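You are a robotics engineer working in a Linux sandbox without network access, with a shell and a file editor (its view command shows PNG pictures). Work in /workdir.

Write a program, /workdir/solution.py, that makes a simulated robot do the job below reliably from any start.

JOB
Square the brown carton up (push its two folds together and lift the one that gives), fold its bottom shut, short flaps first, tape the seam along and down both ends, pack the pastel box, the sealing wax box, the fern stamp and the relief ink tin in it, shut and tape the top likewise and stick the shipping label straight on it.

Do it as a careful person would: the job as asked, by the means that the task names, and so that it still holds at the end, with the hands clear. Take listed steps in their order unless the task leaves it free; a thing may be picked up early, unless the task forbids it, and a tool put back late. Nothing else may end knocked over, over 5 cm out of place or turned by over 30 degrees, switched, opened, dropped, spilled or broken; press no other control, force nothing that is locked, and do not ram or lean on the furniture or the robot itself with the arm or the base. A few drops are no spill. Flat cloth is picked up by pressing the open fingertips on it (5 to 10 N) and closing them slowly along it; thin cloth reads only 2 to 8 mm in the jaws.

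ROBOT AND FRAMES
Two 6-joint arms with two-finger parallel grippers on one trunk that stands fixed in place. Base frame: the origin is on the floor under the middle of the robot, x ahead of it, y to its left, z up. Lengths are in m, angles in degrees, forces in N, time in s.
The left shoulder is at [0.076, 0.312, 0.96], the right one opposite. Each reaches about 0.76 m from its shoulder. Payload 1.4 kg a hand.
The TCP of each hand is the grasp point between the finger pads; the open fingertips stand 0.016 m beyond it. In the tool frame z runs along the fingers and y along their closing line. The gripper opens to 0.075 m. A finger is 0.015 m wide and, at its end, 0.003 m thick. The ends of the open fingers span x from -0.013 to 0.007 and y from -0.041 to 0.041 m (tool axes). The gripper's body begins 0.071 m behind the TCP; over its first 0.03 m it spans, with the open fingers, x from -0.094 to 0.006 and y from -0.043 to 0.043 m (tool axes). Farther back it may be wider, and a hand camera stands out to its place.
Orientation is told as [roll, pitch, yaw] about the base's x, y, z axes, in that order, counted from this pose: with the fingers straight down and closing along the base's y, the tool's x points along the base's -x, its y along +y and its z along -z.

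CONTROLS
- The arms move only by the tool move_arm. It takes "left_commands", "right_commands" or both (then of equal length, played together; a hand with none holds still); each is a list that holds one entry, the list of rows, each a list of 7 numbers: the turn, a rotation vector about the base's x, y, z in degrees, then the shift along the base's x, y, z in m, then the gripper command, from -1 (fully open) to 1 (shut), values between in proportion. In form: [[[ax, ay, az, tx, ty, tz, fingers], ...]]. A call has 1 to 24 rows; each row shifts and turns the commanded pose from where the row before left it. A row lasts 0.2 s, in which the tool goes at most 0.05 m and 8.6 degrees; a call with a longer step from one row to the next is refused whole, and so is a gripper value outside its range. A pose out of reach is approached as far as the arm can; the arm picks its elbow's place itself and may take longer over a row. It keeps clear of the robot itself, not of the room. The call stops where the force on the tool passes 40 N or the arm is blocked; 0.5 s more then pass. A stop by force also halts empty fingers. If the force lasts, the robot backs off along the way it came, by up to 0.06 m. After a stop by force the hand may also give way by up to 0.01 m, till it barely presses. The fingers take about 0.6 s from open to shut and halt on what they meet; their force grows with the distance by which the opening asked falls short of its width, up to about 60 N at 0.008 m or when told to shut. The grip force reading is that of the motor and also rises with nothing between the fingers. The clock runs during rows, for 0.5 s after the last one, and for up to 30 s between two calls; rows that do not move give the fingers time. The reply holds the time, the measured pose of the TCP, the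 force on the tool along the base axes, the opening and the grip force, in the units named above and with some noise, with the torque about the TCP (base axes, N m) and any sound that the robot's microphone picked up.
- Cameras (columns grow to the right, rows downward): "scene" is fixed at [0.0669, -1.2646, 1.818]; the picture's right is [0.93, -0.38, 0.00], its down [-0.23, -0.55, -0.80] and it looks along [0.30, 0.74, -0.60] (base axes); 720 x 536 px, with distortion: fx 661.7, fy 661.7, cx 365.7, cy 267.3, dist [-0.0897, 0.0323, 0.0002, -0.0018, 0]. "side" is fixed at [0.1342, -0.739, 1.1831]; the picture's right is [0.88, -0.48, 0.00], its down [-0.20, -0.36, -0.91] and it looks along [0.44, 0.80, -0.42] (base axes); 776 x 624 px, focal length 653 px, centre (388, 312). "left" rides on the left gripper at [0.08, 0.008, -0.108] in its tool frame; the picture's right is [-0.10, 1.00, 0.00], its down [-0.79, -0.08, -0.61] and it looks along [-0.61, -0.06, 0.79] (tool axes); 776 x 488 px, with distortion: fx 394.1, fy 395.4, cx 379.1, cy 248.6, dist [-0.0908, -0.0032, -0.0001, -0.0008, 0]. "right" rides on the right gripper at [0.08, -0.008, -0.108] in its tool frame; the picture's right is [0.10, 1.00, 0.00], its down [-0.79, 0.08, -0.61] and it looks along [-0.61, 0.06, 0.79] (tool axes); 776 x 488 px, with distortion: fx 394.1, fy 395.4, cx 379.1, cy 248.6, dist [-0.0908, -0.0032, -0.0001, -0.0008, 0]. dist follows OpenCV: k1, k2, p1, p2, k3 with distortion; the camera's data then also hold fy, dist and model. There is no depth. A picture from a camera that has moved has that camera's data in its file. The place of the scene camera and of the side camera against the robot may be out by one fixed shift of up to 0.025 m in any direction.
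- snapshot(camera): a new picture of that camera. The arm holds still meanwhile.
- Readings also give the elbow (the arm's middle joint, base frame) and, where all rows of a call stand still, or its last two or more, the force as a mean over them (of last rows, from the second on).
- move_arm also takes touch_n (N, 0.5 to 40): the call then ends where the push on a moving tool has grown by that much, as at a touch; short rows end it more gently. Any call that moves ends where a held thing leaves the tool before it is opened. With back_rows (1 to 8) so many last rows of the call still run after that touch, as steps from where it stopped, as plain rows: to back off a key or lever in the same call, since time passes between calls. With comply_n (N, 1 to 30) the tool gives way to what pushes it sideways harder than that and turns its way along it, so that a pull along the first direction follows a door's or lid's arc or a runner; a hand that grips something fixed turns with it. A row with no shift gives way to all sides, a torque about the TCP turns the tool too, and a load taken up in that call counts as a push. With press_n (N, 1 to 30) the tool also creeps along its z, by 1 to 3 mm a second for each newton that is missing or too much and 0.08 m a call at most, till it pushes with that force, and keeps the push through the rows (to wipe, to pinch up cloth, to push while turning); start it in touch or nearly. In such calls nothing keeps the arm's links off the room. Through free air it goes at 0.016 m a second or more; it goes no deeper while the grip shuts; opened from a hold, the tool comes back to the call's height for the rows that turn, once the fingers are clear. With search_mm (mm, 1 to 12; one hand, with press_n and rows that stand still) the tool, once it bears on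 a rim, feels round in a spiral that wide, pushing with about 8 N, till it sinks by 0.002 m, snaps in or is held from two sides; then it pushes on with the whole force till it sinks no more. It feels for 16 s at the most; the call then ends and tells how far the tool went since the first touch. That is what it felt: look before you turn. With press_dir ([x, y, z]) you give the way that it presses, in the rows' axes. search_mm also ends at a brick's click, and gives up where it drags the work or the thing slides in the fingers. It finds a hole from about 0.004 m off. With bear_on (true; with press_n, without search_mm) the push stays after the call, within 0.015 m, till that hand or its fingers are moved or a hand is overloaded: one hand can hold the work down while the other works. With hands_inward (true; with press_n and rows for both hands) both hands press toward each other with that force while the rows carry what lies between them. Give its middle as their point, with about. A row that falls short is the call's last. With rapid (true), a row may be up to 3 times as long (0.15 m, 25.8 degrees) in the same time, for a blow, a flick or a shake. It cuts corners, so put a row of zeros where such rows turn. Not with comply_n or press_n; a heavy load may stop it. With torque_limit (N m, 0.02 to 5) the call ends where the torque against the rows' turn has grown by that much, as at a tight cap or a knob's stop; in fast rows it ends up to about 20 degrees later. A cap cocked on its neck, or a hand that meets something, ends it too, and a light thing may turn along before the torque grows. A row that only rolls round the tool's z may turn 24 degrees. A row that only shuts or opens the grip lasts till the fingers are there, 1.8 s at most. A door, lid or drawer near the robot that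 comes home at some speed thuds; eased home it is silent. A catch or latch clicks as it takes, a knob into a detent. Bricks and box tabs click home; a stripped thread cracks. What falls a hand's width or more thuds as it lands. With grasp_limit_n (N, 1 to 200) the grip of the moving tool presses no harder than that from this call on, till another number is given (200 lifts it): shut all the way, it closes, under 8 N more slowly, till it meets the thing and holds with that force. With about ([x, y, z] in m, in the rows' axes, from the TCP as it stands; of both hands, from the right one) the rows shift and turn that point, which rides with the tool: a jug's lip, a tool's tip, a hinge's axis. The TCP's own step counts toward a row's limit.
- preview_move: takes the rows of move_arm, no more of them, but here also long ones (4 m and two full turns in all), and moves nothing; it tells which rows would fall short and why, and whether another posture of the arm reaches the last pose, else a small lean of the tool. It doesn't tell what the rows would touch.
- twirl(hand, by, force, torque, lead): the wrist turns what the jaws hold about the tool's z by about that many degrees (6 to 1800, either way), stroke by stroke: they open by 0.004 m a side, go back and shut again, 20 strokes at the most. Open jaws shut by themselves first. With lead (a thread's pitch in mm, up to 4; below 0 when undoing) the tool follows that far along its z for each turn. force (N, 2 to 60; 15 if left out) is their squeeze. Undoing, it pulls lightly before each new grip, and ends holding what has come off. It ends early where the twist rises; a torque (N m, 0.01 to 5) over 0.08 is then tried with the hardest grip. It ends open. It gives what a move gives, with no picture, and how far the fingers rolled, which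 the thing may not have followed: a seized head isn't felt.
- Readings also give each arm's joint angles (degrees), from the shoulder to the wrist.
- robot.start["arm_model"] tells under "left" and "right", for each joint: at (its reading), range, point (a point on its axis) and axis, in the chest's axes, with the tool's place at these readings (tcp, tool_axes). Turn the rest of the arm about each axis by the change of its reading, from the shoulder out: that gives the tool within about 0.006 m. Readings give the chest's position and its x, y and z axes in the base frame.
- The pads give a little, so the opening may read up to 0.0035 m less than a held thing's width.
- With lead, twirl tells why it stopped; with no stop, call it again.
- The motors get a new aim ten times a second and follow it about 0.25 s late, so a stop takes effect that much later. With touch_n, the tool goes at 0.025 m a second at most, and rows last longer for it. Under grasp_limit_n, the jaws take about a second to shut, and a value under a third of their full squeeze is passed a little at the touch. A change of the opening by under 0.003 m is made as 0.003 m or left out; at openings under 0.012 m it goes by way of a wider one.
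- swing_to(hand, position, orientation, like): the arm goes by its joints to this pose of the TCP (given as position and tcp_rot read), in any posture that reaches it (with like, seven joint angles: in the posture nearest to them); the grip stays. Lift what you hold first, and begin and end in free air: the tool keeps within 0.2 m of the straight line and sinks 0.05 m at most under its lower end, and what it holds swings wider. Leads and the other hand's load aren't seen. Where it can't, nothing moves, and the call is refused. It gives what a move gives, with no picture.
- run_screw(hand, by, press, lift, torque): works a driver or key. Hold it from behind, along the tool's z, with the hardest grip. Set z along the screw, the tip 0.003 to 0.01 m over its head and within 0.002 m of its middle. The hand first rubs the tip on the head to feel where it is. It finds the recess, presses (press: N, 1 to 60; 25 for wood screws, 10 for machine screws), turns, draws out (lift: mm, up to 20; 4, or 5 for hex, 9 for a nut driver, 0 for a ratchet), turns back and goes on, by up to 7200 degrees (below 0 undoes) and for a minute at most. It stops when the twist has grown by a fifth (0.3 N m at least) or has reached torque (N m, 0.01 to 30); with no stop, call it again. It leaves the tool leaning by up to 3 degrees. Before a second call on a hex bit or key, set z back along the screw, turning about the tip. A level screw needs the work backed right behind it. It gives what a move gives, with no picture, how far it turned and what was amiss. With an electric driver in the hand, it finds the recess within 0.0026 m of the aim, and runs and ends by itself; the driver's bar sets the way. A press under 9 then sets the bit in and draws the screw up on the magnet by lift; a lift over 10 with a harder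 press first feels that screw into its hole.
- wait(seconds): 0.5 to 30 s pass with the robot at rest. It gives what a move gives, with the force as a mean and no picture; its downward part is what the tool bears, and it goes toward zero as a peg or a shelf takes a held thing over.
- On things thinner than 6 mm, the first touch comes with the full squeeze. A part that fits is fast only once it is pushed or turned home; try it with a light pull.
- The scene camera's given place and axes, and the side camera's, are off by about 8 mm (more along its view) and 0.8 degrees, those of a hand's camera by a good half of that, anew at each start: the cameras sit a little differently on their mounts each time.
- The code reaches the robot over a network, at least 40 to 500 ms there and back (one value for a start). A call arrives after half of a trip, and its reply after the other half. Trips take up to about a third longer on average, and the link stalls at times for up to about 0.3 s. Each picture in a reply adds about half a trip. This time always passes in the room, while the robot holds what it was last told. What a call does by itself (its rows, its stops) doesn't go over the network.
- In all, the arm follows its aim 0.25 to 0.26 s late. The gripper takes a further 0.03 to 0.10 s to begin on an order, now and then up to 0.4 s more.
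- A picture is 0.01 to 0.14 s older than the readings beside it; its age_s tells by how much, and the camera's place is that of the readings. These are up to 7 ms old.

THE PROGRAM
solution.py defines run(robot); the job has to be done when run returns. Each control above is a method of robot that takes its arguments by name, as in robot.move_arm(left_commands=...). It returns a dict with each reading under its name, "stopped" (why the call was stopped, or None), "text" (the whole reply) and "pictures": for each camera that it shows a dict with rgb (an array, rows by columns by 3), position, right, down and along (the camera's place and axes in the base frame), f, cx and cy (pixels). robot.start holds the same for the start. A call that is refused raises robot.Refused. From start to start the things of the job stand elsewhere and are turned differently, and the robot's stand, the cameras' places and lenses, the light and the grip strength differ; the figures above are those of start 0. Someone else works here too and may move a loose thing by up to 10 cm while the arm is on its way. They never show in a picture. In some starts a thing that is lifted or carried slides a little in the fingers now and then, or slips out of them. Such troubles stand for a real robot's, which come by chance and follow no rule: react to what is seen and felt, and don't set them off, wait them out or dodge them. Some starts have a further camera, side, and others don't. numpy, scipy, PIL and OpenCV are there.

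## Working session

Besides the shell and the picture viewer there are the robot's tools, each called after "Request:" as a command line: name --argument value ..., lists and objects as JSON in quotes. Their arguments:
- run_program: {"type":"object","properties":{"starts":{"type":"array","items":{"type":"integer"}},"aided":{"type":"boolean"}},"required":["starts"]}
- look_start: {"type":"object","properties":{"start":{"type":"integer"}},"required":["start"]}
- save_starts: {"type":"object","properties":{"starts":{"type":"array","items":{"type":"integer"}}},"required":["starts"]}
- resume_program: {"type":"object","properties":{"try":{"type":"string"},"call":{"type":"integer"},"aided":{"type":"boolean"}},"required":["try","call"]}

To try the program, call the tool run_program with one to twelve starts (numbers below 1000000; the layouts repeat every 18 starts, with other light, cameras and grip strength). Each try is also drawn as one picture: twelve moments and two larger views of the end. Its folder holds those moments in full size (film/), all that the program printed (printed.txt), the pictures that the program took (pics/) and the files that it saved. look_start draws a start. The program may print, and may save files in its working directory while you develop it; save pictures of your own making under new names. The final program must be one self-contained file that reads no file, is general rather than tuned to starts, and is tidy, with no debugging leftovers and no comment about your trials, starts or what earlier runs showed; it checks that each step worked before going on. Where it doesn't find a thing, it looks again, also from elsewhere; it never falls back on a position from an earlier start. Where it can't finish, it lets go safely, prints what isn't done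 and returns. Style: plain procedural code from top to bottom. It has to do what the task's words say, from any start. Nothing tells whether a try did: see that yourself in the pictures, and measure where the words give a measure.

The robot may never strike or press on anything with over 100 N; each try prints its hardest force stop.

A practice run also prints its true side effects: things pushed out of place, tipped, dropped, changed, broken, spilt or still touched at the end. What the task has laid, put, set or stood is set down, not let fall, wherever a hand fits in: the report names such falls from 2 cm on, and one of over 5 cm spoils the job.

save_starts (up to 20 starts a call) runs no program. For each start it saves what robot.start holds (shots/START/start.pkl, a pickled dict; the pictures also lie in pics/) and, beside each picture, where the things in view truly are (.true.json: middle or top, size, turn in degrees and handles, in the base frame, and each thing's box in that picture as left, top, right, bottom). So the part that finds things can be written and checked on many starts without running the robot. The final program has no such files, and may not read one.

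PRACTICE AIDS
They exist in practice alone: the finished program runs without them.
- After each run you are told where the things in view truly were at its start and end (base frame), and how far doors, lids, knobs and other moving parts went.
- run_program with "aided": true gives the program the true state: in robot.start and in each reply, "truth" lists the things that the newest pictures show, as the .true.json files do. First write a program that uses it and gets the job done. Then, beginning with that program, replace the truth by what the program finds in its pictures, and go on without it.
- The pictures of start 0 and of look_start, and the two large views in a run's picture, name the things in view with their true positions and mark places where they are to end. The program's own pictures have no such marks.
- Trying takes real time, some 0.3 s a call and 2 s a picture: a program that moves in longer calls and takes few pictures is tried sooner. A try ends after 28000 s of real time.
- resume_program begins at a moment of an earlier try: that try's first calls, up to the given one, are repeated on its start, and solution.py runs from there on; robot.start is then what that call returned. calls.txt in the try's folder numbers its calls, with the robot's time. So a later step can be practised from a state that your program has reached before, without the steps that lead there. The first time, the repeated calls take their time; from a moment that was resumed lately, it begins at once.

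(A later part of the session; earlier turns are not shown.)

```bash
cd /workdir; cat p/2_vision.py
```

```text
# ---------------------------------------------------------------- the things

LONG, SHORT, CARD = 0.105, 0.07, 0.0035  # half the carton's length and width between creases; its card
LONG_CREASE, SHORT_CREASE, FLAP = 0.0507, 0.0467, 0.0712  # creases from the carton's middle; flap length
TUBE, BODY = LONG_CREASE + FLAP, 0.0535  # half the carton's height with flaps out, and with flaps shut
BLUE, BROWN = np.array([4.39, 4.6, 4.81]), np.array([5.06, 4.86, 4.54])  # table and card, as log RGB
UNSEEN = BLUE - 0.55
GOODS = {"relief ink tin": (0.05, 0.05, 0.035), "pastel box": (0.085, 0.048, 0.022),
         "sealing wax box": (0.075, 0.036, 0.02), "fern stamp": (0.056, 0.044, 0.024)}
LABEL = (0.09, 0.06, 0.075)  # its length, its width, and its height on the feeder
HUB, ROLLER = np.array([0.1894, 0.0265, 0]), np.array([0.295, -0.032, 0])  # from the end of the gun's handle
GUN_HEIGHT = 0.029  # of its middle, where it lies


def carton_level(carton):
    """Height of the carton's middle."""
    return CARD + SHORT * sind(carton["square"]) if carton["lying"] else BODY if carton["foot"] else TUBE


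def carton_solids(**changes):
    """Walls and flaps of the carton.  Its spot is under its middle, with y along the long walls.

    It stands on its foot end or lies with that end toward the spot's x.  "square" is the angle between its
    walls and "foot" that of the flaps at the foot end; "flaps" has those of the other end: the near and the
    far long flap, the right and the left short one.
    """
    if g.carton is None:
        return []
    carton = {**g.carton, **changes}
    slant = np.array([cosd(carton["square"]), 0, sind(carton["square"])])
    across, solids = np.cross(slant, Y), []
    walls = (-SHORT * slant, X, -Z), (SHORT * slant, -X, Z), (LONG * X, slant, -across), (-LONG * X, -slant, across)
    sizes = [(LONG, LONG_CREASE)] * 2 + [(SHORT, SHORT_CREASE)] * 2
    for (centre, along, out), (length, crease), flap_angle in zip(walls, sizes, carton["flaps"]):
        centre = centre + CARD / 2 * out
        solids.append((centre, np.c_[along, Y, out], (length, crease, CARD / 2)))
        for way, angle in ((-Y, flap_angle), (Y, carton["foot"])):
            flap = way * cosd(angle) - out * sind(angle)
            solids.append((centre + crease * way + FLAP / 2 * flap, np.c_[along, flap, np.cross(along, flap)],
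                           (length - CARD, FLAP / 2, CARD / 2)))
    middle = at(carton["spot"], carton_level(carton) * Z)
    R = about(Z, carton["spot"][2]) @ (np.c_[-Y, X, Z] if carton["lying"] else np.c_[-Y, -Z, X])
    return [(middle + R @ centre, R @ frame, np.array(half)) for centre, frame, half in solids]


def carton_points(**changes):
    """Points all over the carton."""
    steps = options(np.linspace(-1, 1, 6), (-1, 1), [0]).T
    return np.vstack([middle + steps * half @ R.T for middle, R, half in carton_solids(**changes)])


TABLE_TOP = [block(ZERO, (0.5, 0, -0.5), (1, 1.5, 0.5))]


def surroundings(but=()):
    """All that stands on the table besides the carton, as solids."""
    solids = [block(ZERO, (0.5, 0, 0.04), (1, 1.5, 0.04))]
    if g.feeder is not None:
        solids = [block(g.feeder, (0.045, 0, 0.037), (0.06, 0.058, 0.037)),
                  block(g.feeder, (-0.03, 0, 0.075), (0.015, 0.03, 0.002))] * ("feeder" not in but)
    if g.board is not None:
        tilt = about(Z, g.board[2]) @ about(Y, 30)
        solids.append((origin(g.board) + tilt @ [0.05, 0, 0.15], tilt, np.array([0.05, 1, 0.165])))
    if g.gun is not None and "gun" not in but:
        roll = beside(g.gun, *HUB[:2])
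        solids += [block(roll + turn * Z, 0.029 * Z, (0.052, 0.021, 0.029)) for turn in range(0, 180, 45)]
        solids += [block(g.gun, (0.065, 0, 0.023), (0.065, 0.012, 0.023)),
                   block(g.gun, (0.27, -0.008, 0.03), (0.038, 0.037, 0.03))]
    for name, spot in g.goods.items():
        if name not in but:
            solids.append(block(spot, GOODS[name] * Z / 2, np.array(GOODS[name]) / 2))
    return solids


def everything():
    """All solids, with the carton in each of the states that it may be in."""
    return TABLE_TOP + surroundings() + [solid for state in g.states for solid in carton_solids(**state)]


# ---------------------------------------------------------------- seeing

def camera_pose(picture, arm=None, error=None):
    """Where a picture was truly taken from: the camera's place, and its right, down and along as columns."""
    hand, (place_told, axes_told) = picture["hand"], picture["told"]
    if hand is None:
        error = g.scene_error if error is None else error
        return place_told + error[:3], rot(error[3:]) @ axes_told
    arm, q = arm or g.arm[hand], picture["q"]
    p, R, _, _ = forward(hand, q + joint_error(arm, q, picture["weight"]) - 0.1 * picture["way"])
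    return p + arm["shift"] + R @ (place_told + arm["mount"][:3]), R @ rot(arm["mount"][3:]) @ axes_told


def pixel(picture, P, pose=None):
    eye, R = pose or picture["pose"]
    d = (P - eye) @ R
    return picture["centre"] + picture["f"] * d[..., :2] / np.maximum(d[..., 2:], 0.01)


def sample(image, uv):
    grid = uv.reshape(-1, uv.shape[-2], 2).astype(np.float32)
    rows = [cv2.remap(image, grid[i:i + 30000], None, cv2.INTER_LINEAR) for i in range(0, len(grid), 30000)]
    return np.concatenate(rows).reshape(uv.shape[:-1] + image.shape[2:])


def finger_solid(width, side):
    """Corners of a finger's hull in the tool frame."""
    return np.array([(x, side * (width / 2 + y), z) for x, y, z in (
        (0.009, -0.002, 0.018), (-0.013, -0.002, 0.018), (0.009, 0.006, 0.018), (-0.013, 0.006, 0.018),
        (0.009, -0.002, -0.06), (0.009, 0.03, -0.055), (-0.094, -0.002, -0.06), (-0.094, 0.024, -0.06))])


def develop(raw, camera):
    """A picture without distortion, in logarithms, with a mask of what the robot itself leaves open.

    A camera's colour cast is taken from the blue table in its first picture.
    """
    hand = camera if camera in SIDE else None
    f = raw["f"] * (0.92 if hand else 1)
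    lens = np.array([[raw["f"], 0, raw["cx"]], [0, raw.get("fy", raw["f"]), raw["cy"]], [0, 0, 1.0]])
    ideal = np.array([[f, 0, raw["cx"]], [0, f, raw["cy"]], [0, 0, 1.0]])
    rgb = cv2.undistort(np.maximum(raw["rgb"], 1), lens, np.array(raw.get("dist", [0] * 5), float), None, ideal)
    told = np.array(raw["position"], float), np.c_[raw["right"], raw["down"], raw["along"]]
    picture = {"camera": camera, "hand": hand, "f": f, "centre": ideal[:2, 2], "told": told,
               "log": cv2.GaussianBlur(np.log(rgb.astype(np.float32) + 10), (0, 0), 0.7)}
    hidden = cv2.dilate((rgb.max(2) == 0).astype(np.uint8), np.ones((9, 9)))
    if hand:
        p, R = read_pose(hand)
        picture.update(told=((told[0] - p) @ R, R.T @ told[1]), q=joints(hand), way=g.way[hand],
                       weight=g.load[hand][0], width=opening(hand))
        rail = options((-0.094, 0.009), (-0.06, 0.06), (-0.066, -0.09)).T
        for corners in (finger_solid(opening(hand), 1), finger_solid(opening(hand), -1), rail):
            uv = pixel(picture, corners, picture["told"])
            cv2.fillConvexPoly(hidden, cv2.convexHull(uv.astype(np.int32)), 1)
    picture["pose"] = camera_pose(picture)
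    rows, columns = np.indices(hidden.shape)[:, ::8, ::8]
    rays = np.c_[(np.c_[columns.ravel(), rows.ravel()] - picture["centre"]) / f, np.ones(rows.size)]
    trunk = crosses(picture["pose"][0], picture["pose"][0] + rays @ picture["pose"][1].T, TRUNK).reshape(rows.shape)
    hidden |= cv2.resize(trunk.astype(np.uint8), hidden.shape[::-1])
    for mask, part, arms in (("bare", np.s_[:29], set(SIDE) - {hand}), ("open", np.s_[29:], SIDE)):
        for arm in arms:
            P, radii = (values[part] for values in balls(arm, measured(arm)))
            depths = (P - picture["pose"][0]) @ picture["pose"][1][:, 2]
            for uv, depth, radius in zip(pixel(picture, P[None])[0], depths, radii):
                if depth > 0.06:
                    cv2.circle(hidden, (int(uv[0]), int(uv[1])), int(f * (radius + 0.008) / depth), 1, -1)
        picture[mask] = 1 - hidden.astype(np.float32)
    if camera not in g.cast:
        colour, visible = seen(picture, grid(np.array([0.48, -0.1, 0]), (0.25, 0.45), 0.005))
        colour = colour[visible & (colour[..., 2] > 4.2)]
        blueness = colour[:, 2] - colour[:, 0]
        g.cast[camera] = np.median(colour[blueness > np.percentile(blueness, 70)], 0) - BLUE
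    picture["log"] -= g.cast[camera].astype(np.float32)
    return picture


def shoot(camera):
    g.reply = {**g.reply, **g.robot.snapshot(camera=camera)}
    return develop(g.reply["pictures"][camera], camera)


def grid(spot, half, cell, height=0):
    """Points of a level raster around a spot; rows run along its x, columns along its y."""
    x, y = (np.arange(-round(h / cell), round(h / cell) + 1) * cell for h in half)
    return at(spot, np.stack(np.broadcast_arrays(x[:, None], y, height), -1))


def seen(picture, P):
    """Colour at points, and whether they are in sight."""
    uv = pixel(picture, P)
    return sample(picture["log"], uv), sample(picture["open"], uv) > 0.9


def mosaic(pictures, P):
    """Median colour at points over the pictures that show them."""
    colours, visible = map(np.array, zip(*(seen(picture, P) for picture in pictures)))
    colours, count = np.sort(np.where(visible[..., None], colours, 9), 0), visible.sum(0)[None, ..., None]
    middle = np.take_along_axis(colours, np.maximum(count - 1, 0) // 2, 0) + np.take_along_axis(colours, count // 2, 0)
    return np.where(count > 0, middle / 2, UNSEEN)[0].astype(np.float32)


def tint(colour):
    return np.stack([colour[..., 0] - colour[..., 1], colour[..., 1] - colour[..., 2]], -1)


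def like(colour, model, spread=(0.13, 0.22), darker=0.7):
    """How much colours look like a model colour that may lie in shade, from 0 to 1."""
    shade = np.minimum(colour.mean(-1) - model.mean() + darker, 0) / 0.4
    return np.exp(-(((tint(colour) - tint(model)) / spread) ** 2).sum(-1) - shade ** 2).astype(np.float32)


def is_blue(colour):
    return (colour[..., 2] - colour[..., 0] > 0.22) & (colour[..., 1] > colour[..., 0] + 0.05) & (colour[..., 2] > 4.3)


def redness(colour):
    return np.clip((colour[..., 0] - colour[..., 1] - 0.45) / 0.25, 0, 1) * (colour[..., 1] - colour[..., 2] < 0.35)


def crosses(eye, P, solids):
    """Whether the lines of sight through points meet a solid."""
    met = np.zeros(len(P), bool)
    for middle, R, half in solids:
        start, ray = (eye - middle) @ R, (P - eye) @ R + 1e-12
        a, b = (-half - start) / ray, (half - start) / ray
        met |= np.maximum(np.minimum(a, b).max(1), 0) < np.maximum(a, b).min(1)
    return met


def outline(solids, eye, step=0.008):
    """Points on the solids' outline as seen from an eye: places, outward normals, numbers of their solids."""
    found = []
    for number, (middle, R, half) in enumerate(solids):
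        view = (eye - middle) @ R
        for k, a, b in itertools.product(range(3), (1, -1), (1, -1)):
            i, j = (k + 1) % 3, (k + 2) % 3
            if (a * view[i] > half[i]) != (b * view[j] > half[j]) and half[k] > step / 2:
                edge = a * half[i] * R[:, i] + b * half[j] * R[:, j]
                normal = unit(np.cross(R[:, k], middle + edge - eye))
                for t in np.linspace(-half[k], half[k], int(2 * half[k] / step) + 2)[1:-1]:
                    found.append(np.r_[middle + edge + t * R[:, k], normal * np.sign(normal @ edge), number])
    P, N, numbers = np.split(np.array(found), (3, 6), 1)
    outer = ~np.any([crosses(eye, P + d * N, solids) for d in (0.0005, 0.005, 0.009)], 0)
    return P[outer], N[outer], numbers[outer, 0].astype(int)


def flatten(picture, P, N):
    """Outline points and their normals in the picture."""
    uv = pixel(picture, P)
    n = unit((pixel(picture, P + 0.001 * np.cross(N, P - picture["pose"][0])) - uv)[:, ::-1] * [1, -1] + 1e-9)
    return uv, n * np.sign(((pixel(picture, P + 0.001 * N) - uv) * n).sum(1))[:, None]


def edges(picture, inside, P, N, reach):
    """Seeks each outline point's edge along its normal: (found, in sight, pixels, normals).

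    inside tells for each pixel how much it looks like the thing.
    """
    uv, n = flatten(picture, P, N)
    t = np.arange(-reach - 5, reach + 5.1, 0.5)
    line, aside = uv[:, None] + t[:, None] * n[:, None], n[:, None, ::-1] * [1, -1]
    colour = np.mean([sample(picture["log"], line + s * aside) for s in (-1.5, 0, 1.5)], 0)
    own, free = sample(inside, line), sample(picture["open"], line)
    change = colour[:, 12:-8] - colour[:, 8:-12]
    contrast = norm(tint(change)) + 0.25 * np.abs(change.mean(2))
    score = contrast * np.maximum(own[:, 2:-18], own[:, 5:-15]) * (1 - 0.8 * own[:, 18:-2])
    score *= np.minimum(free[:, :-20], free[:, 20:]) * np.exp(-(t[10:-10] / (1.5 * reach)) ** 2)
    peak = score.argmax(1)
    near = contrast * (np.abs(np.arange(score.shape[1]) - peak[:, None]) <= 4)
    weight = np.maximum(near - near.max(1, keepdims=True) / 2, 0) + 1e-9
    found = (score.max(1) > 0.03) & (peak > 0) & (peak < score.shape[1] - 1)
    in_sight = free[:, len(t) // 2 - 10:len(t) // 2 + 11].min(1) > 0.9
    return found, in_sight, uv + (weight @ t[10:-10] / weight.sum(1))[:, None] * n, n


def agreement(picture, inside, P, N, width=0.006):
    """How well outlines part what looks like a thing from what does not."""
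    soft = cv2.GaussianBlur(inside, (0, 0), 2)
    inner, outer = pixel(picture, P - width * N), pixel(picture, P + width * N)
    free = sample(picture["open"], inner) * sample(picture["open"], outer)
    return ((sample(soft, inner) - sample(soft, outer)) * free).sum(-1)


def rough_fit(pictures, insides, solids, spot, reach, step):
    """The spot, within reach of their own, at which the solids' outline suits the pictures best."""
    steps = np.linspace(-reach, reach, 25)
    moves = options(steps, steps, 250 * steps[::3]).T
    score = -0.5 * norm(moves * [1, 1, 0.002]) / reach
    for picture, inside in zip(pictures, insides):
        P, N, _ = outline(solids, picture["pose"][0], step)
        score = score + agreement(picture, inside, at(spot + moves[:, None], within(spot, P)),
                                  N @ about(Z, -moves[:, 2]), 0.005 + reach / 25)
    return spot + moves[score.argmax()]


def fit(pictures, insides, solids, model, count, reaches):
    """Fits the outline of the solids that model(x) gives to the pictures, beginning with the given solids.

    x has count numbers, each in units of its usual spread.  Returns x and, for each picture, how many
    points of the outline were in sight and how many of them lie on an edge.
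    """
    x = np.zeros(count)
    for reach in reaches:
        matches = []
        for picture, inside in zip(pictures, insides):
            P, N, numbers = outline(solids, picture["pose"][0])
            found, in_sight, uv, n = edges(picture, inside, P, N, reach)
            middles, frames, _ = map(np.array, zip(*solids))
            local = apply(np.swapaxes(frames[numbers], 1, 2), P - middles[numbers])
            matches.append((numbers[found], local[found], uv[found], n[found], (found | in_sight).sum()))

        def misses(x):
            middles, frames, _ = map(np.array, zip(*model(x)))
            return [((pixel(picture, middles[k] + apply(frames[k], local)) - uv) * n).sum(1)
                    for picture, (k, local, uv, n, _) in zip(pictures, matches)]

        def cost(x):
            miss = np.concatenate(misses(x)) * 4 / reach
            return np.r_[0.4 * np.sign(miss) * np.sqrt(np.log1p(miss ** 2)), x]

        x = least_squares(cost, x, max_nfev=12, ftol=1e-3).x
        solids = model(x)
    millimetres = [0.001 * picture["f"] / norm(solids[0][0] - picture["pose"][0]) for picture in pictures]
    on_edge = [(np.abs(miss) < 1.4 + size).sum() for miss, size in zip(misses(x), millimetres)]
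    return x, np.array([match[-1] for match in matches]), np.array(on_edge)


def viewpoints(hand, points, near, far):
    """Safe poses from which a hand's camera looks at points: poses, joints and the share of points in sight."""
    heading, lean, roll, away = np.random.default_rng(0).uniform((-150, 0, -115, near), (150, 58, 115, far),
                                                                 (3000, 4)).T
    sight = leaning(heading, lean, roll)
    eye, R = points.mean(0) - away[:, None] * sight[..., 2], sight @ about(Y, 23.5)
    p = eye - R @ [0.08, 0, -0.108]
    q = joints_for(hand, p, R)
    good = np.flatnonzero(slack(q) > 9)
    other = balls(OTHER[hand], g.want[OTHER[hand]])
    good = good[clearance(hand, (p[good], R[good]), everything(), other) > 0.04]
    up, aside, depth = np.moveaxis((points - eye[good, None]) @ R[good] @ about(Y, -37.5), -1, 0)
    up, aside = up / depth, np.abs(aside / depth)
    shown = (up < 0.6) & ((up > 0.1) & (aside < 0.9) | (up > -0.35) & (aside < 0.19))
    return p[good], R[good], q[good], shown.mean(1)


def look(hand, points, count=1, near=0.3, far=0.52):
    """Pictures of points: one from the best posture near by, the others from postures as unlike as can be."""
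    p, R, q, share = viewpoints(hand, points, near, far)
    if len(q) < 4 * count:
        return []
    good = np.flatnonzero(share >= min(0.6, np.sort(share)[-4 * count]))
    steep = -(R @ [-0.4, 0, 0.92])[:, 2]
    chosen = [np.argmax(share + 0.6 * steep - 0.002 * norm(q - g.q[hand]))]
    while len(chosen) < count:
        unlike = norm((q[good, None] - q[chosen]) * [1, 1, 1, 1, 1.2, 0.5]).min(1)
        chosen.append(good[(unlike * share[good]).argmax()])
    pictures = []
    while chosen:
        i = chosen.pop(np.abs(q[chosen] - g.q[hand]).max(1).argmin())
        travel(**{hand: (p[i], R[i])})
        pictures.append(shoot(hand))
    return pictures


def park(*hands):
    """Draws hands back toward their shoulders, out of the scene camera's way."""
    sight = g.eye + np.linspace(0.3, 1, 30)[:, None] * ([0.44, -0.08, 0.8] - g.eye)
    goals = {}
    for hand in hands:
        heading = SIDE[hand] * np.arange(0, 71, 10.0)
        p, R = shoulder(hand) + apply(about(Z, heading), [0.23, 0, 0.03]), leaning(heading, 10)
        gap = norm(balls(hand, (p, R))[0][:, :, None] - sight).min((1, 2))
        gap = np.minimum(np.minimum(gap, 0.3), 8 * clearance(hand, (p, R), everything()))
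        best = np.argmax(gap - 0.0005 * np.abs(heading))
        goals[hand] = p[best], R[best]
    travel(**goals, jaws=dict.fromkeys(hands, 0.075))
```

```bash
cd /workdir; cat p/3_finding.py p/4_goods.py
```

```text
# ---------------------------------------------------------------- finding things

def find_table(pictures):
    """The blue table: the spot of its near right corner, with y along its front edge."""
    P = grid(np.array([0.4, -0.1, 0]), (0.55, 0.8), 0.004)
    blue = cv2.morphologyEx(is_blue(mosaic(pictures, P)).astype(np.uint8), cv2.MORPH_OPEN, np.ones((6, 6)))
    P = P[blue > 0]
    if len(P) < 2000:
        raise Trouble("the table is not in sight")
    yaws = np.arange(-60, 60, 0.5)
    fronts = np.percentile(P @ about(Z, yaws)[:, :, 0].T, 0.4, 0) - 0.002
    spots = beside(vector(0, 0, yaws), fronts, (apply(about(Z, -yaws), P.mean(0)))[:, 1])
    inner, outer = (mosaic(pictures, at(spots[:, None], vector(x, np.arange(-0.5, 0.5, 0.01), 0))) for x in (0.012, -0.012))
    edge = is_blue(inner) & (outer[..., 0] > outer[..., 2] - 0.1)
    spot = spots[np.convolve(edge.sum(1), np.hanning(7), "same").argmax()]
    return beside(spot, 0, np.percentile(within(spot, P)[:, 1], 0.5))


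def facing(depth, aside):
    """A spot on the table at a depth, to the left of the carton by a distance."""
    return beside(g.table, depth, within(g.table, origin(g.carton["spot"]))[1] + aside)


def find_board(pictures):
    """A spot at the foot of the board that stands behind the carton."""
    P = grid(facing(0.41, -0.03), (0.09, 0.12), 0.002)
    colour = mosaic([picture for picture in pictures if picture["hand"]], P)
    white = ((colour.min(-1) > 4.85) & (np.ptp(colour, axis=-1) < 0.25)).mean(1)
    foot = np.convolve(white, np.r_[np.ones(5), -np.ones(5)], "valid").argmax() + 5
    return beside(g.table, within(g.table, P[foot, 0])[0], 0)


def find_flat_carton(pictures):
    """Finds the flat carton as a card-coloured oblong on the table."""
    best = (0,)
    for turn in np.arange(-45, 46, 3):
        P = grid(beside(g.table, 0.2, 0.35, turn), (0.42, 0.56), 0.005, 0.01)
        colour = mosaic(pictures, P)
        card = like(colour, BROWN) * (within(g.table, P)[..., 0] > -0.01) - 0.3 - is_blue(colour)
        card = (card * (norm(colour - UNSEEN) > 0.001)).astype(np.float32)
        score = 2 * cv2.boxFilter(card, -1, (70, 49), normalize=False)
        score -= cv2.boxFilter(card, -1, (76, 55), normalize=False)
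        i, j = np.unravel_index(score[28:-28, 38:-38].argmax(), (len(P) - 56, P.shape[1] - 76))
        best = max(best, (score[i + 28, j + 38], *P[i + 28, j + 38, :2], g.table[2] + turn))
    if best[0] < 700:
        raise Trouble("the flat carton is not in sight")
    return np.array(best[1:])


def find_mount(pictures):
    """How a hand's camera sits, from the fingertips in its pictures: mean error and a factor of its spread."""
    picture, spread = pictures[0], np.repeat([0.003, 0.4], 3)
    steady = np.percentile([norm(np.hypot(*np.gradient(p["log"], axis=(0, 1)))) for p in pictures], 35, 0)
    steady = cv2.GaussianBlur(np.sqrt(steady).astype(np.float32), (0, 0), 0.8)
    corners = np.array([(0.005, 0.0085, -0.007), (0.005, 0.0024, 0.0155), (0.003, 0, 0.017), (-0.009, 0, 0.016)])
    rim = np.vstack([np.linspace(a, b, 12) for a, b in zip(corners, corners[1:])]) + picture["width"] / 2 * Y
    shifts = options(*[np.arange(-30, 30.1, 0.5)] * 2).T
    tips, found = rim[18] * [[1, 1, 1], [1, -1, 1]], []
    for side in (1, -1):
        uv = pixel(picture, rim * [1, side, 1], picture["told"])
        found.append(uv[18] + shifts[sample(steady, uv + shifts[:, None]).sum(1).argmax()])

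    def cost(x):
        pose = picture["told"][0] + (x * spread)[:3], rot((x * spread)[3:]) @ picture["told"][1]
        return np.r_[(pixel(picture, tips, pose) - found).ravel() / 1.5, x]

    best = least_squares(cost, np.zeros(6))
    if best.cost > 12:
        return np.zeros(6), np.diag(spread)
    return best.x * spread, spread[:, None] * np.linalg.cholesky(np.linalg.inv(best.jac.T @ best.jac))


def calibrate(pictures):
    """Finds the errors of both arms and of all cameras from pictures of the flat carton."""
    spot, arms = g.carton["spot"], dict(g.arm)
    mounts = {hand: find_mount([picture for picture in pictures if picture["hand"] == hand]) for hand in SIDE}
    insides = [like(picture["log"], BROWN) for picture in pictures]
    turns = rot(options(np.arange(-9, 9.1, 0.7), np.arange(-9, 9.1, 0.7), (-6, -3, 0, 3, 6)).T)
    for picture, inside in zip(pictures, insides):
        eye, R = picture["pose"]
        P, N, _ = outline(carton_solids(), eye, 0.012)
        trials = R @ turns @ R.T
        best = agreement(picture, inside, eye + (P - eye) @ trials, N @ trials, 0.008).argmax()
        picture["pose"] = eye, trials[best] @ R

    def model(x):
        for hand, (offset, shift, give, mount) in zip(SIDE, (np.split(part, (6, 9, 12)) for part in np.split(x[:36], 2))):
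            arm = {"offset": offset * [1, 1, 1, 3, 3, 3], "give": arms[hand]["give"] + 0.04 * give,
                   "mount": mounts[hand][0] + mounts[hand][1] @ mount}
            rest = np.array([0, 20, 90, 70, 90, 0.0])
            drift = forward(hand, rest + joint_error(arm, rest))[0] - forward(hand, rest)[0]
            g.arm[hand] = {**arm, "shift": 0.005 * shift - drift}
        g.scene_error = x[36:42] * np.repeat([0.012, 0.6], 3)
        g.carton["spot"] = spot + x[42:] * [0.04, 0.04, 4]
        for picture in pictures:
            picture["pose"] = camera_pose(picture)
        return carton_solids()

    _, in_sight, on_edge = fit(pictures, insides, carton_solids(), model, 45, (14, 9, 5, 3))
    for hand in SIDE:
        g.want[hand] = (*pose_of(hand, g.q[hand]), ZERO)
    return in_sight, on_edge


def top_cues(name, colour):
    """For the top of a thing: a measure in which it stands out from all around it, and its own mark."""
    red, green, blue = np.moveaxis(colour, -1, 0)
    if name == "relief ink tin":
        return 1.5 * blue - 0.75 * red, (blue - red - 0.5) / 0.6 * (blue > 4.8)
    if name == "hub":
        return red - 1.5 * green + 0.5 * blue, redness(colour) / 4
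    if name == "label":
        return np.minimum(red, blue), np.minimum(red, blue) - 4.95
    marks = {"pastel box": (np.minimum(red, blue) - green - 0.08) / 0.25,
             "sealing wax box": (np.minimum(red - green, 2 * (red - green) - green + blue) - 0.25) / 0.3,
             "fern stamp": np.minimum(green - blue - 0.15, 0.16 - red + green) / 0.12}
    return red, marks[name]


def find_top(name, pictures, spot, half, base=0):
    """The spot of a thing that lies within half of another spot, found by its top; None if it is not there."""
    length, width, height = {**GOODS, "label": LABEL, "hub": (0.074, 0.074, 0.054)}[name]
    turns = np.arange(0, 180, 10.0) if length > width else [0]
    for cell in (0.003, 0.001):
        rim = round((np.hypot(length, width) / 2 + 0.01) / cell)
        P = grid(spot, np.array(half) + rim * cell, cell, base + height)
        measure, mark = top_cues(name, mosaic(pictures, P))
        found = []
        for turn in turns:
            u, v, _ = np.moveaxis(grid(np.array([0, 0, -turn]), [rim * cell] * 2, cell), -1, 0)
            sides = np.array([u - length / 2, -u - length / 2, v - width / 2, -v - width / 2])
            out = sides.max(0) if length > width else np.hypot(u, v) - width / 2
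            inner = np.clip(0.5 - out / cell, 0, 1)
            band = (np.abs(out) < 0.008) * (sides >= sides.max(0))
            steps = np.array([cv2.filter2D(measure, -1, b * inner / (b * inner).sum() - b * (1 - inner) / (b * (1 - inner)).sum())
                              for b in band])
            score = np.minimum(steps, 0.9).mean(0) + np.minimum(steps.min(0), 0.5)
            score *= np.minimum(cv2.filter2D(np.clip(mark, 0, 1).astype(np.float32), -1, inner / inner.sum()) / 0.08, 1)
            score = (score * (within(g.board, P)[..., 0] < 0.06))[rim:-rim, rim:-rim]
            found.append((score.max(), *P[rim:-rim, rim:-rim].reshape(-1, 3)[score.argmax(), :2], spot[2] + turn))
        score, *spot = max(found)
        spot, half, turns = np.array(spot), (0.006, 0.006), np.arange(-9, 9.1, 1.5) if length > width else [0]
    corners = at(spot, options((-1, 1), (-1, 1), [1]).T * (length / 2 + 0.003, width / 2 + 0.003, base + height))
    cut_off = name in GOODS and np.any([seen(picture, corners)[1] for picture in pictures], 0).sum() < 3
    return spot if score > 0.3 and not cut_off else None


def red_parts(spot):
    """The handle and the hub of the lying gun as solids."""
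    hub = beside(spot, *HUB[:2])
    return [block(spot, (0.066, 0, GUN_HEIGHT), (0.064, 0.0107, 0.014))] + [
        block(hub + turn * Z, (GUN_HEIGHT + 0.0235) * Z, (0.036, 0.0063, 0.001)) for turn in range(0, 180, 20)]


def find_gun(pictures, spot, half):
    """The spot of the gun, if its hub lies within half of another spot: under the end of its handle."""
    hub = find_top("hub", pictures, spot, half)
    if hub is None:
        return None
    spots = vector(hub[0], hub[1], spot[2] + np.arange(-70, 71, 2))[:, None]
    handle = mosaic(pictures, at(spots, np.linspace((0.01, 0, 0.04), (0.12, 0, 0.04), 12) - HUB))
    roller = mosaic(pictures, at(spots, ROLLER - HUB + options((-0.005, 0.005), (-0.005, 0.005), [0.056]).T))
    score = redness(handle).mean(1) + np.clip(4.4 - roller.max(-1), 0, 0.5).mean(1)
    hub = spots[np.convolve(score, np.hanning(7), "same").argmax(), 0]
    return fit_gun(pictures, beside(hub, *-HUB[:2]))


def fit_gun(pictures, spot):
    """The spot of the gun if it lies close to a spot, else None."""
    def moved(x):
        return beside(hub + x * [0.004, 0.004, 3], *-HUB[:2])

    insides = [redness(picture["log"]) for picture in pictures]
    hub = rough_fit(pictures, insides, red_parts(spot), beside(spot, *HUB[:2]), 0.018, 0.008)
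    x, in_sight, on_edge = fit(pictures, insides, red_parts(moved(ZERO)), lambda x: red_parts(moved(x)), 3, (12, 7, 4))
    log("   gun fit", in_sight, on_edge, x)
    return moved(x) if on_edge.sum() > max(15, 0.45 * in_sight.sum()) else None


def fit_carton(pictures, reach, state):
    """Seeks the carton in a state within reach of its spot: the share of its outline that is found, and its state."""
    carton, insides = {**g.carton, **state}, [like(picture["log"], BROWN) for picture in pictures]
    carton["spot"] = rough_fit(pictures, insides, carton_solids(**carton), carton["spot"], reach, 0.014)
    flat = carton["square"] < 10

    def changed(x):
        return {**carton, "spot": carton["spot"] + x[:3] * [0.01, 0.01, 5],
                "square": carton["square"] + x[3] * (0.3 if flat else 2 if carton["foot"] else 7),
                "flaps": carton["flaps"] + x[4:] * 7 * (carton["flaps"] > 0)}

    x, in_sight, on_edge = fit(pictures, insides, carton_solids(**carton), lambda x: carton_solids(**changed(x)), 8,
                               (16, 9, 4))
    log("   fit", in_sight, on_edge, round(on_edge.sum() / max(in_sight.sum(), 80), 2))
    return on_edge.sum() / max(in_sight.sum(), 80), changed(x)


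def locate_carton(*hands):
    """Finds the carton in the likeliest of the states that it may be in; tells how far it is from the first.

    The given hands look from good postures, and from others if that does not do.
    """
    def seek_within(reach, turns=(0,)):
        for number, state in enumerate(states):
            for turn in turns:
                share, carton = fit_carton(pictures, reach, {**state, "spot": state["spot"] + turn * Z})
                found.append((share - 0.03 * (number > 0) - 0.05 * (turn != 0), len(found), carton))

    states, points, found = [{**g.carton, **state} for state in g.states], carton_points(**g.states[0]), []
    pictures = [picture for hand in hands for picture in look(hand, points)]
    pictures += [shoot(camera) for camera in ("left", "right", "scene") if camera not in hands]
    seek_within(0.04)
    if max(found)[0] < 0.75:
        seek_within(0.12)
    if max(found)[0] < 0.62 and hands:
        pictures, found = [picture for hand in hands for picture in look(hand, points, 2, 0.4, 0.6)], []
        park(*hands)
        pictures.append(shoot("scene"))
        seek_within(0.14, (0, 60, -60))
    share, _, carton = max(found)
    if share < 0.52:
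        raise Trouble("the carton is not where it should be")
    g.carton, g.states = carton, [{}]
    return norm((carton["spot"] - states[0]["spot"]) * [1, 1, 0.002])


def seek(finder, hand, spot, reach):
    """Finds a thing near a spot: from where a hand is, else from other postures."""
    found = finder([shoot(hand)], spot, (0.04, 0.04))
    for count, half in ((2, reach), (4, 2 * reach)):
        if found is None:
            pictures = look(hand, grid(spot, (half, half), half / 3).reshape(-1, 3), count, 0.28, 0.6)
            found = finder(pictures + [shoot("scene")], spot, (half, half))
    if found is None:
        raise Trouble("a thing is not in sight")
    return found


def survey():
    """Calibrates arms and cameras on the flat carton, and finds all the things."""
    pictures = [develop(g.robot.start["pictures"]["scene"], "scene")]
    g.eye = pictures[0]["pose"][0]
    park("left", "right")
    pictures.append(shoot("scene"))
    g.table = find_table(pictures)
    spot = find_flat_carton(pictures)
    g.carton = {"spot": spot, "lying": True, "square": 2, "foot": 0, "flaps": np.zeros(4)}
    g.board = beside(g.table, 0.38, 0)
    zones = {"left": (facing(0.22, 0.26), (0.22, 0.26)), "right": (facing(0.24, -0.28), (0.2, 0.16))}
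    for hand, count in (("right", 2), ("left", 4)):
        pictures += look(hand, carton_points(), 6, 0.33, 0.56)
        pictures += look(hand, grid(*zones[hand], 0.04).reshape(-1, 3), count, 0.33, 0.6)
        park(hand)
    pictures.append(shoot("scene"))
    calibrate(pictures[1:])
    g.table = find_table(pictures[1:])
    g.board = find_board(pictures)

    def first(finder, hand, turn=0):
        spot, half = zones[hand]
        found = finder(pictures[1:], spot + turn * Z, np.add(half, 0.06))
        return seek(finder, hand, spot + turn * Z, 0.16) if found is None else found

    g.gun = g.home = first(find_gun, "right", 10)
    g.goods = {name: first(partial(find_top, name), "left") for name in GOODS}
    g.feeder = first(partial(find_top, "label"), "left")
    g.feeder[2] = g.table[2] + wrap(g.feeder[2] - g.table[2], 180)


# ---------------------------------------------------------------- handling the goods

def best(choices, score, what, least=0):
    """The row of choices with the best score."""
    if score.max() < least:
        raise Trouble("no way within reach to " + what)
    return choices[score.argmax()]


def grip_pose(name, spot, turn, lean, tilt, packing=False):
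    """The hand on one of the goods: at its middle, or for packing high up and near one end."""
    length, _, height = GOODS[name]
    back = (length / 2 - 0.017) * (packing and name != "relief ink tin")
    tips = height - 0.011 if packing else max(height - 0.017, 0.005)
    R = leaning(0, lean) @ about(X, tilt)
    p = vector(-back, 0, tips + 0.016 * cosd(lean) + 0.007 * sind(lean) + 0.02 * np.abs(sind(tilt)))
    return place(spot + vector(0, 0, turn), (p, R))


def grips(hand, name, spot, packing=False):
    """Ways to grip one of the goods, as rows (turn, lean, tilt), and their scores for a spot or each of a stack."""
    tin = name == "relief ink tin"
    turns = range(0, 360, 15) if tin else np.add.outer((0, 180), [0] if packing else (-16, -8, 0, 8, 16)).ravel()
    if packing:
        turn, lean, tilt = options(turns, (0, 4) if tin else (17, 20, 23), [0])
    else:
        turn, lean, tilt = options(np.r_[turns, (90, 270) * (name == "fern stamp")], np.r_[0:49:6, 52, 56],
                                   range(-18, 19, 6))
    pose = grip_pose(name, spot[..., None, :], turn, lean, tilt, packing)
    score = rate([{hand: pose}, {hand: raised(pose, 0.04)}], surroundings([name]), TABLE_TOP, jaws_for(name))
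    doubt = 0.1 * np.abs(tilt) + 0.02 * lean + 0.1 * np.abs(wrap(turn, 90)) * (not tin)
    return np.c_[turn, lean, tilt], np.where(score > 0, np.maximum(np.minimum(score, 5) - doubt + 3, 0.1), score)


def jaws_for(name):
    return min(GOODS[name][1] + 0.028, 0.075)


def holds(hand, low, high):
    if not low < opening(hand) < high:
        raise Trouble("the hand does not hold what it should")


def pick(hand, name, packing=False):
    """Lifts one of the goods a little."""
    for _ in range(4):
        spot = g.goods[name]
        grip = best(*grips(hand, name, spot, packing), "grip the " + name)
        travel(**{hand: hover(hand, grip_pose(name, spot, *grip, packing))}, jaws={hand: jaws_for(name)})
        watch = g.want[hand]
        found = seek(partial(find_top, name), hand, spot, 0.13)
        found[2] = spot[2] + wrap(found[2] - spot[2], 180) * (name != "relief ink tin")
        g.goods[name] = found
        if norm((found - spot) * [1, 1, 0.001]) < 0.015 and g.want[hand] is watch:
            break
    else:
        raise Trouble("the " + name + " is not where it was seen")
    pose = grip_pose(name, g.goods[name], *grip, packing)
    go(**{hand: raised(pose, 0.03)}, step=0.025)
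    settle(hand, within=0.003)
    go(**{hand: pose}, step=0.012)
    go(jaws={hand: 0}, grasp_limit_n=18)
    length, width, _ = GOODS[name]
    holds(hand, width - 0.005, length + 0.003)
    g.held = SimpleNamespace(hand=hand, name=name, grip=grip, pose=pose, spot=g.goods.pop(name), width=opening(hand))
    go(**{hand: raised(pose, 0.035)}, step=0.015)


def hover(hand, pose):
    """A pose from which the camera sees what the hand would grip at another, leaning no more than reach demands."""
    out = np.cross(unit((pose[0] - shoulder(hand)) * [1, 1, 0]), Z)
    p, R = pose[0] + 0.088 * unit(Z - 2 * pose[1][:, 2]), about(out, np.arange(0, 40, 3.0)) @ pose[1]
    return p, R[np.argmax(np.minimum(ease(hand, (p, R)), 5))]


def carry(pose):
    """Takes what is held through free air."""
    length, width, _ = GOODS[g.held.name]
    g.carried[g.held.hand] = np.array([(x, 0, 0.012, width / 2) for x in (-length / 3, length / 3)])
    travel(**{g.held.hand: pose})


def let_go():
    """Opens the hand that has one of the goods, if that is still in it."""
    hand, width = g.held.hand, g.held.width
    holds(hand, width - 0.006, 1)
    g.held, g.carried[hand] = None, np.zeros((0, 4))
    go(jaws={hand: min(width + 0.014, 0.075)}, rows=3, grasp_limit_n=200)


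def set_down(spot, pose):
    """Sets what is held down at a spot, with the hand at a pose."""
    hand, name = g.held.hand, g.held.name
    carry(raised(pose, 0.035))
    go(**{hand: raised(pose, -0.001)}, step=0.012)
    let_go()
    g.goods[name] = spot
    go(**{hand: raised(pose, 0.045)}, step=0.025)


def put_back(tips):
    """Sets what is held down where it was taken.  If it has left the hand at its place in tips, finds it again."""
    held = g.held
    if held and opening(held.hand) > held.width - 0.006:
        set_down(held.spot, held.pose)
    elif held:
        g.held, g.carried[held.hand] = None, np.zeros((0, 4))
        if g.carton["lying"] or (np.abs(within(g.carton["spot"], tips[held.hand])[:2]) > (0.06, 0.095)).any():
            g.goods[held.name] = spot = np.r_[tips[held.hand][:2], held.spot[2]]
            g.goods[held.name] = seek(partial(find_top, held.name), held.hand, spot, 0.13)


def free_spots(hand, name, spots):
    """Scores of spots as places to set one of the goods down."""
    corners = at(spots[:, None], options((-0.5, 0, 0.5), (-0.5, 0.5), [0.3]).T * GOODS[name])
    gap = distance(corners, surroundings([name]) + carton_solids()).min(1)
    return np.minimum(400 * (gap - 0.025), 400 * (within(g.table, corners)[..., 0].min(1) - 0.015))


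def shift():
    """Sets one of the goods down where the left hand can take it: if the left hand does so, out of the way."""
    ways = [(min(grips(hand, name, g.goods[name])[1].max(), 1.5 + 4 * (hand == "left")), g.goods[name][1], hand, name)
            for name in waiting() for hand in SIDE]
    if not ways:
        return
    hand, name = max(ways)[2:]
    other = OTHER[hand]
    if g.want[other][0][1] * SIDE[other] < 0.28:
        park(other)
    pick(hand, name)
    turn, lean, tilt = g.held.grip
    x, y, yaw = options(np.arange(0.24, 0.62, 0.025), np.arange(0.21, 0.56, 0.03) if hand == "left" else np.arange(-0.2, 0.1, 0.025),
                        (-30, -15, 0, 15, 30))
    spots = vector(x, y, yaw + azimuth(vector(x, y, 0) - shoulder(hand)))
    score = free_spots(hand, name, spots)
    spots, score = spots[score > 0], score[score > 0]
    pose = grip_pose(name, spots, 0, lean, tilt)
    score = np.minimum(score, rate([{hand: pose}, {hand: raised(pose, 0.035)}], surroundings([name]), TABLE_TOP, 0.075))
    spots, score = spots[np.argsort(-score)[:150]], np.sort(score)[::-1][:150]
    score = np.minimum(score, grips("left", name, spots, hand == "left")[1].max(1))
    aside = np.abs(wrap(spots[:, 2] - azimuth(origin(spots) - shoulder(hand))))
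    spot = best(spots, np.where(score > 0, np.minimum(score, 6) + 6 - 12 * np.abs(spots[:, 1] - 0.3) - 0.02 * aside, -1), "set the " + name + " down")
    set_down(spot + 90 * Z * (turn % 180 == 90), grip_pose(name, spot, 0, lean, tilt))


def waiting():
    """The goods that do not yet lie ready for packing."""
    return [name for name, spot in g.goods.items() if spot[1] < 0.2 or grips("left", name, spot, True)[1].max() < 1]


def clear_goods():
    """Moves the goods out of the carton's way, to where the left hand can take them for packing."""
    for _ in range(12):
        if not waiting():
            return
        attempt(shift)
    raise Trouble("the goods are in the way")
```

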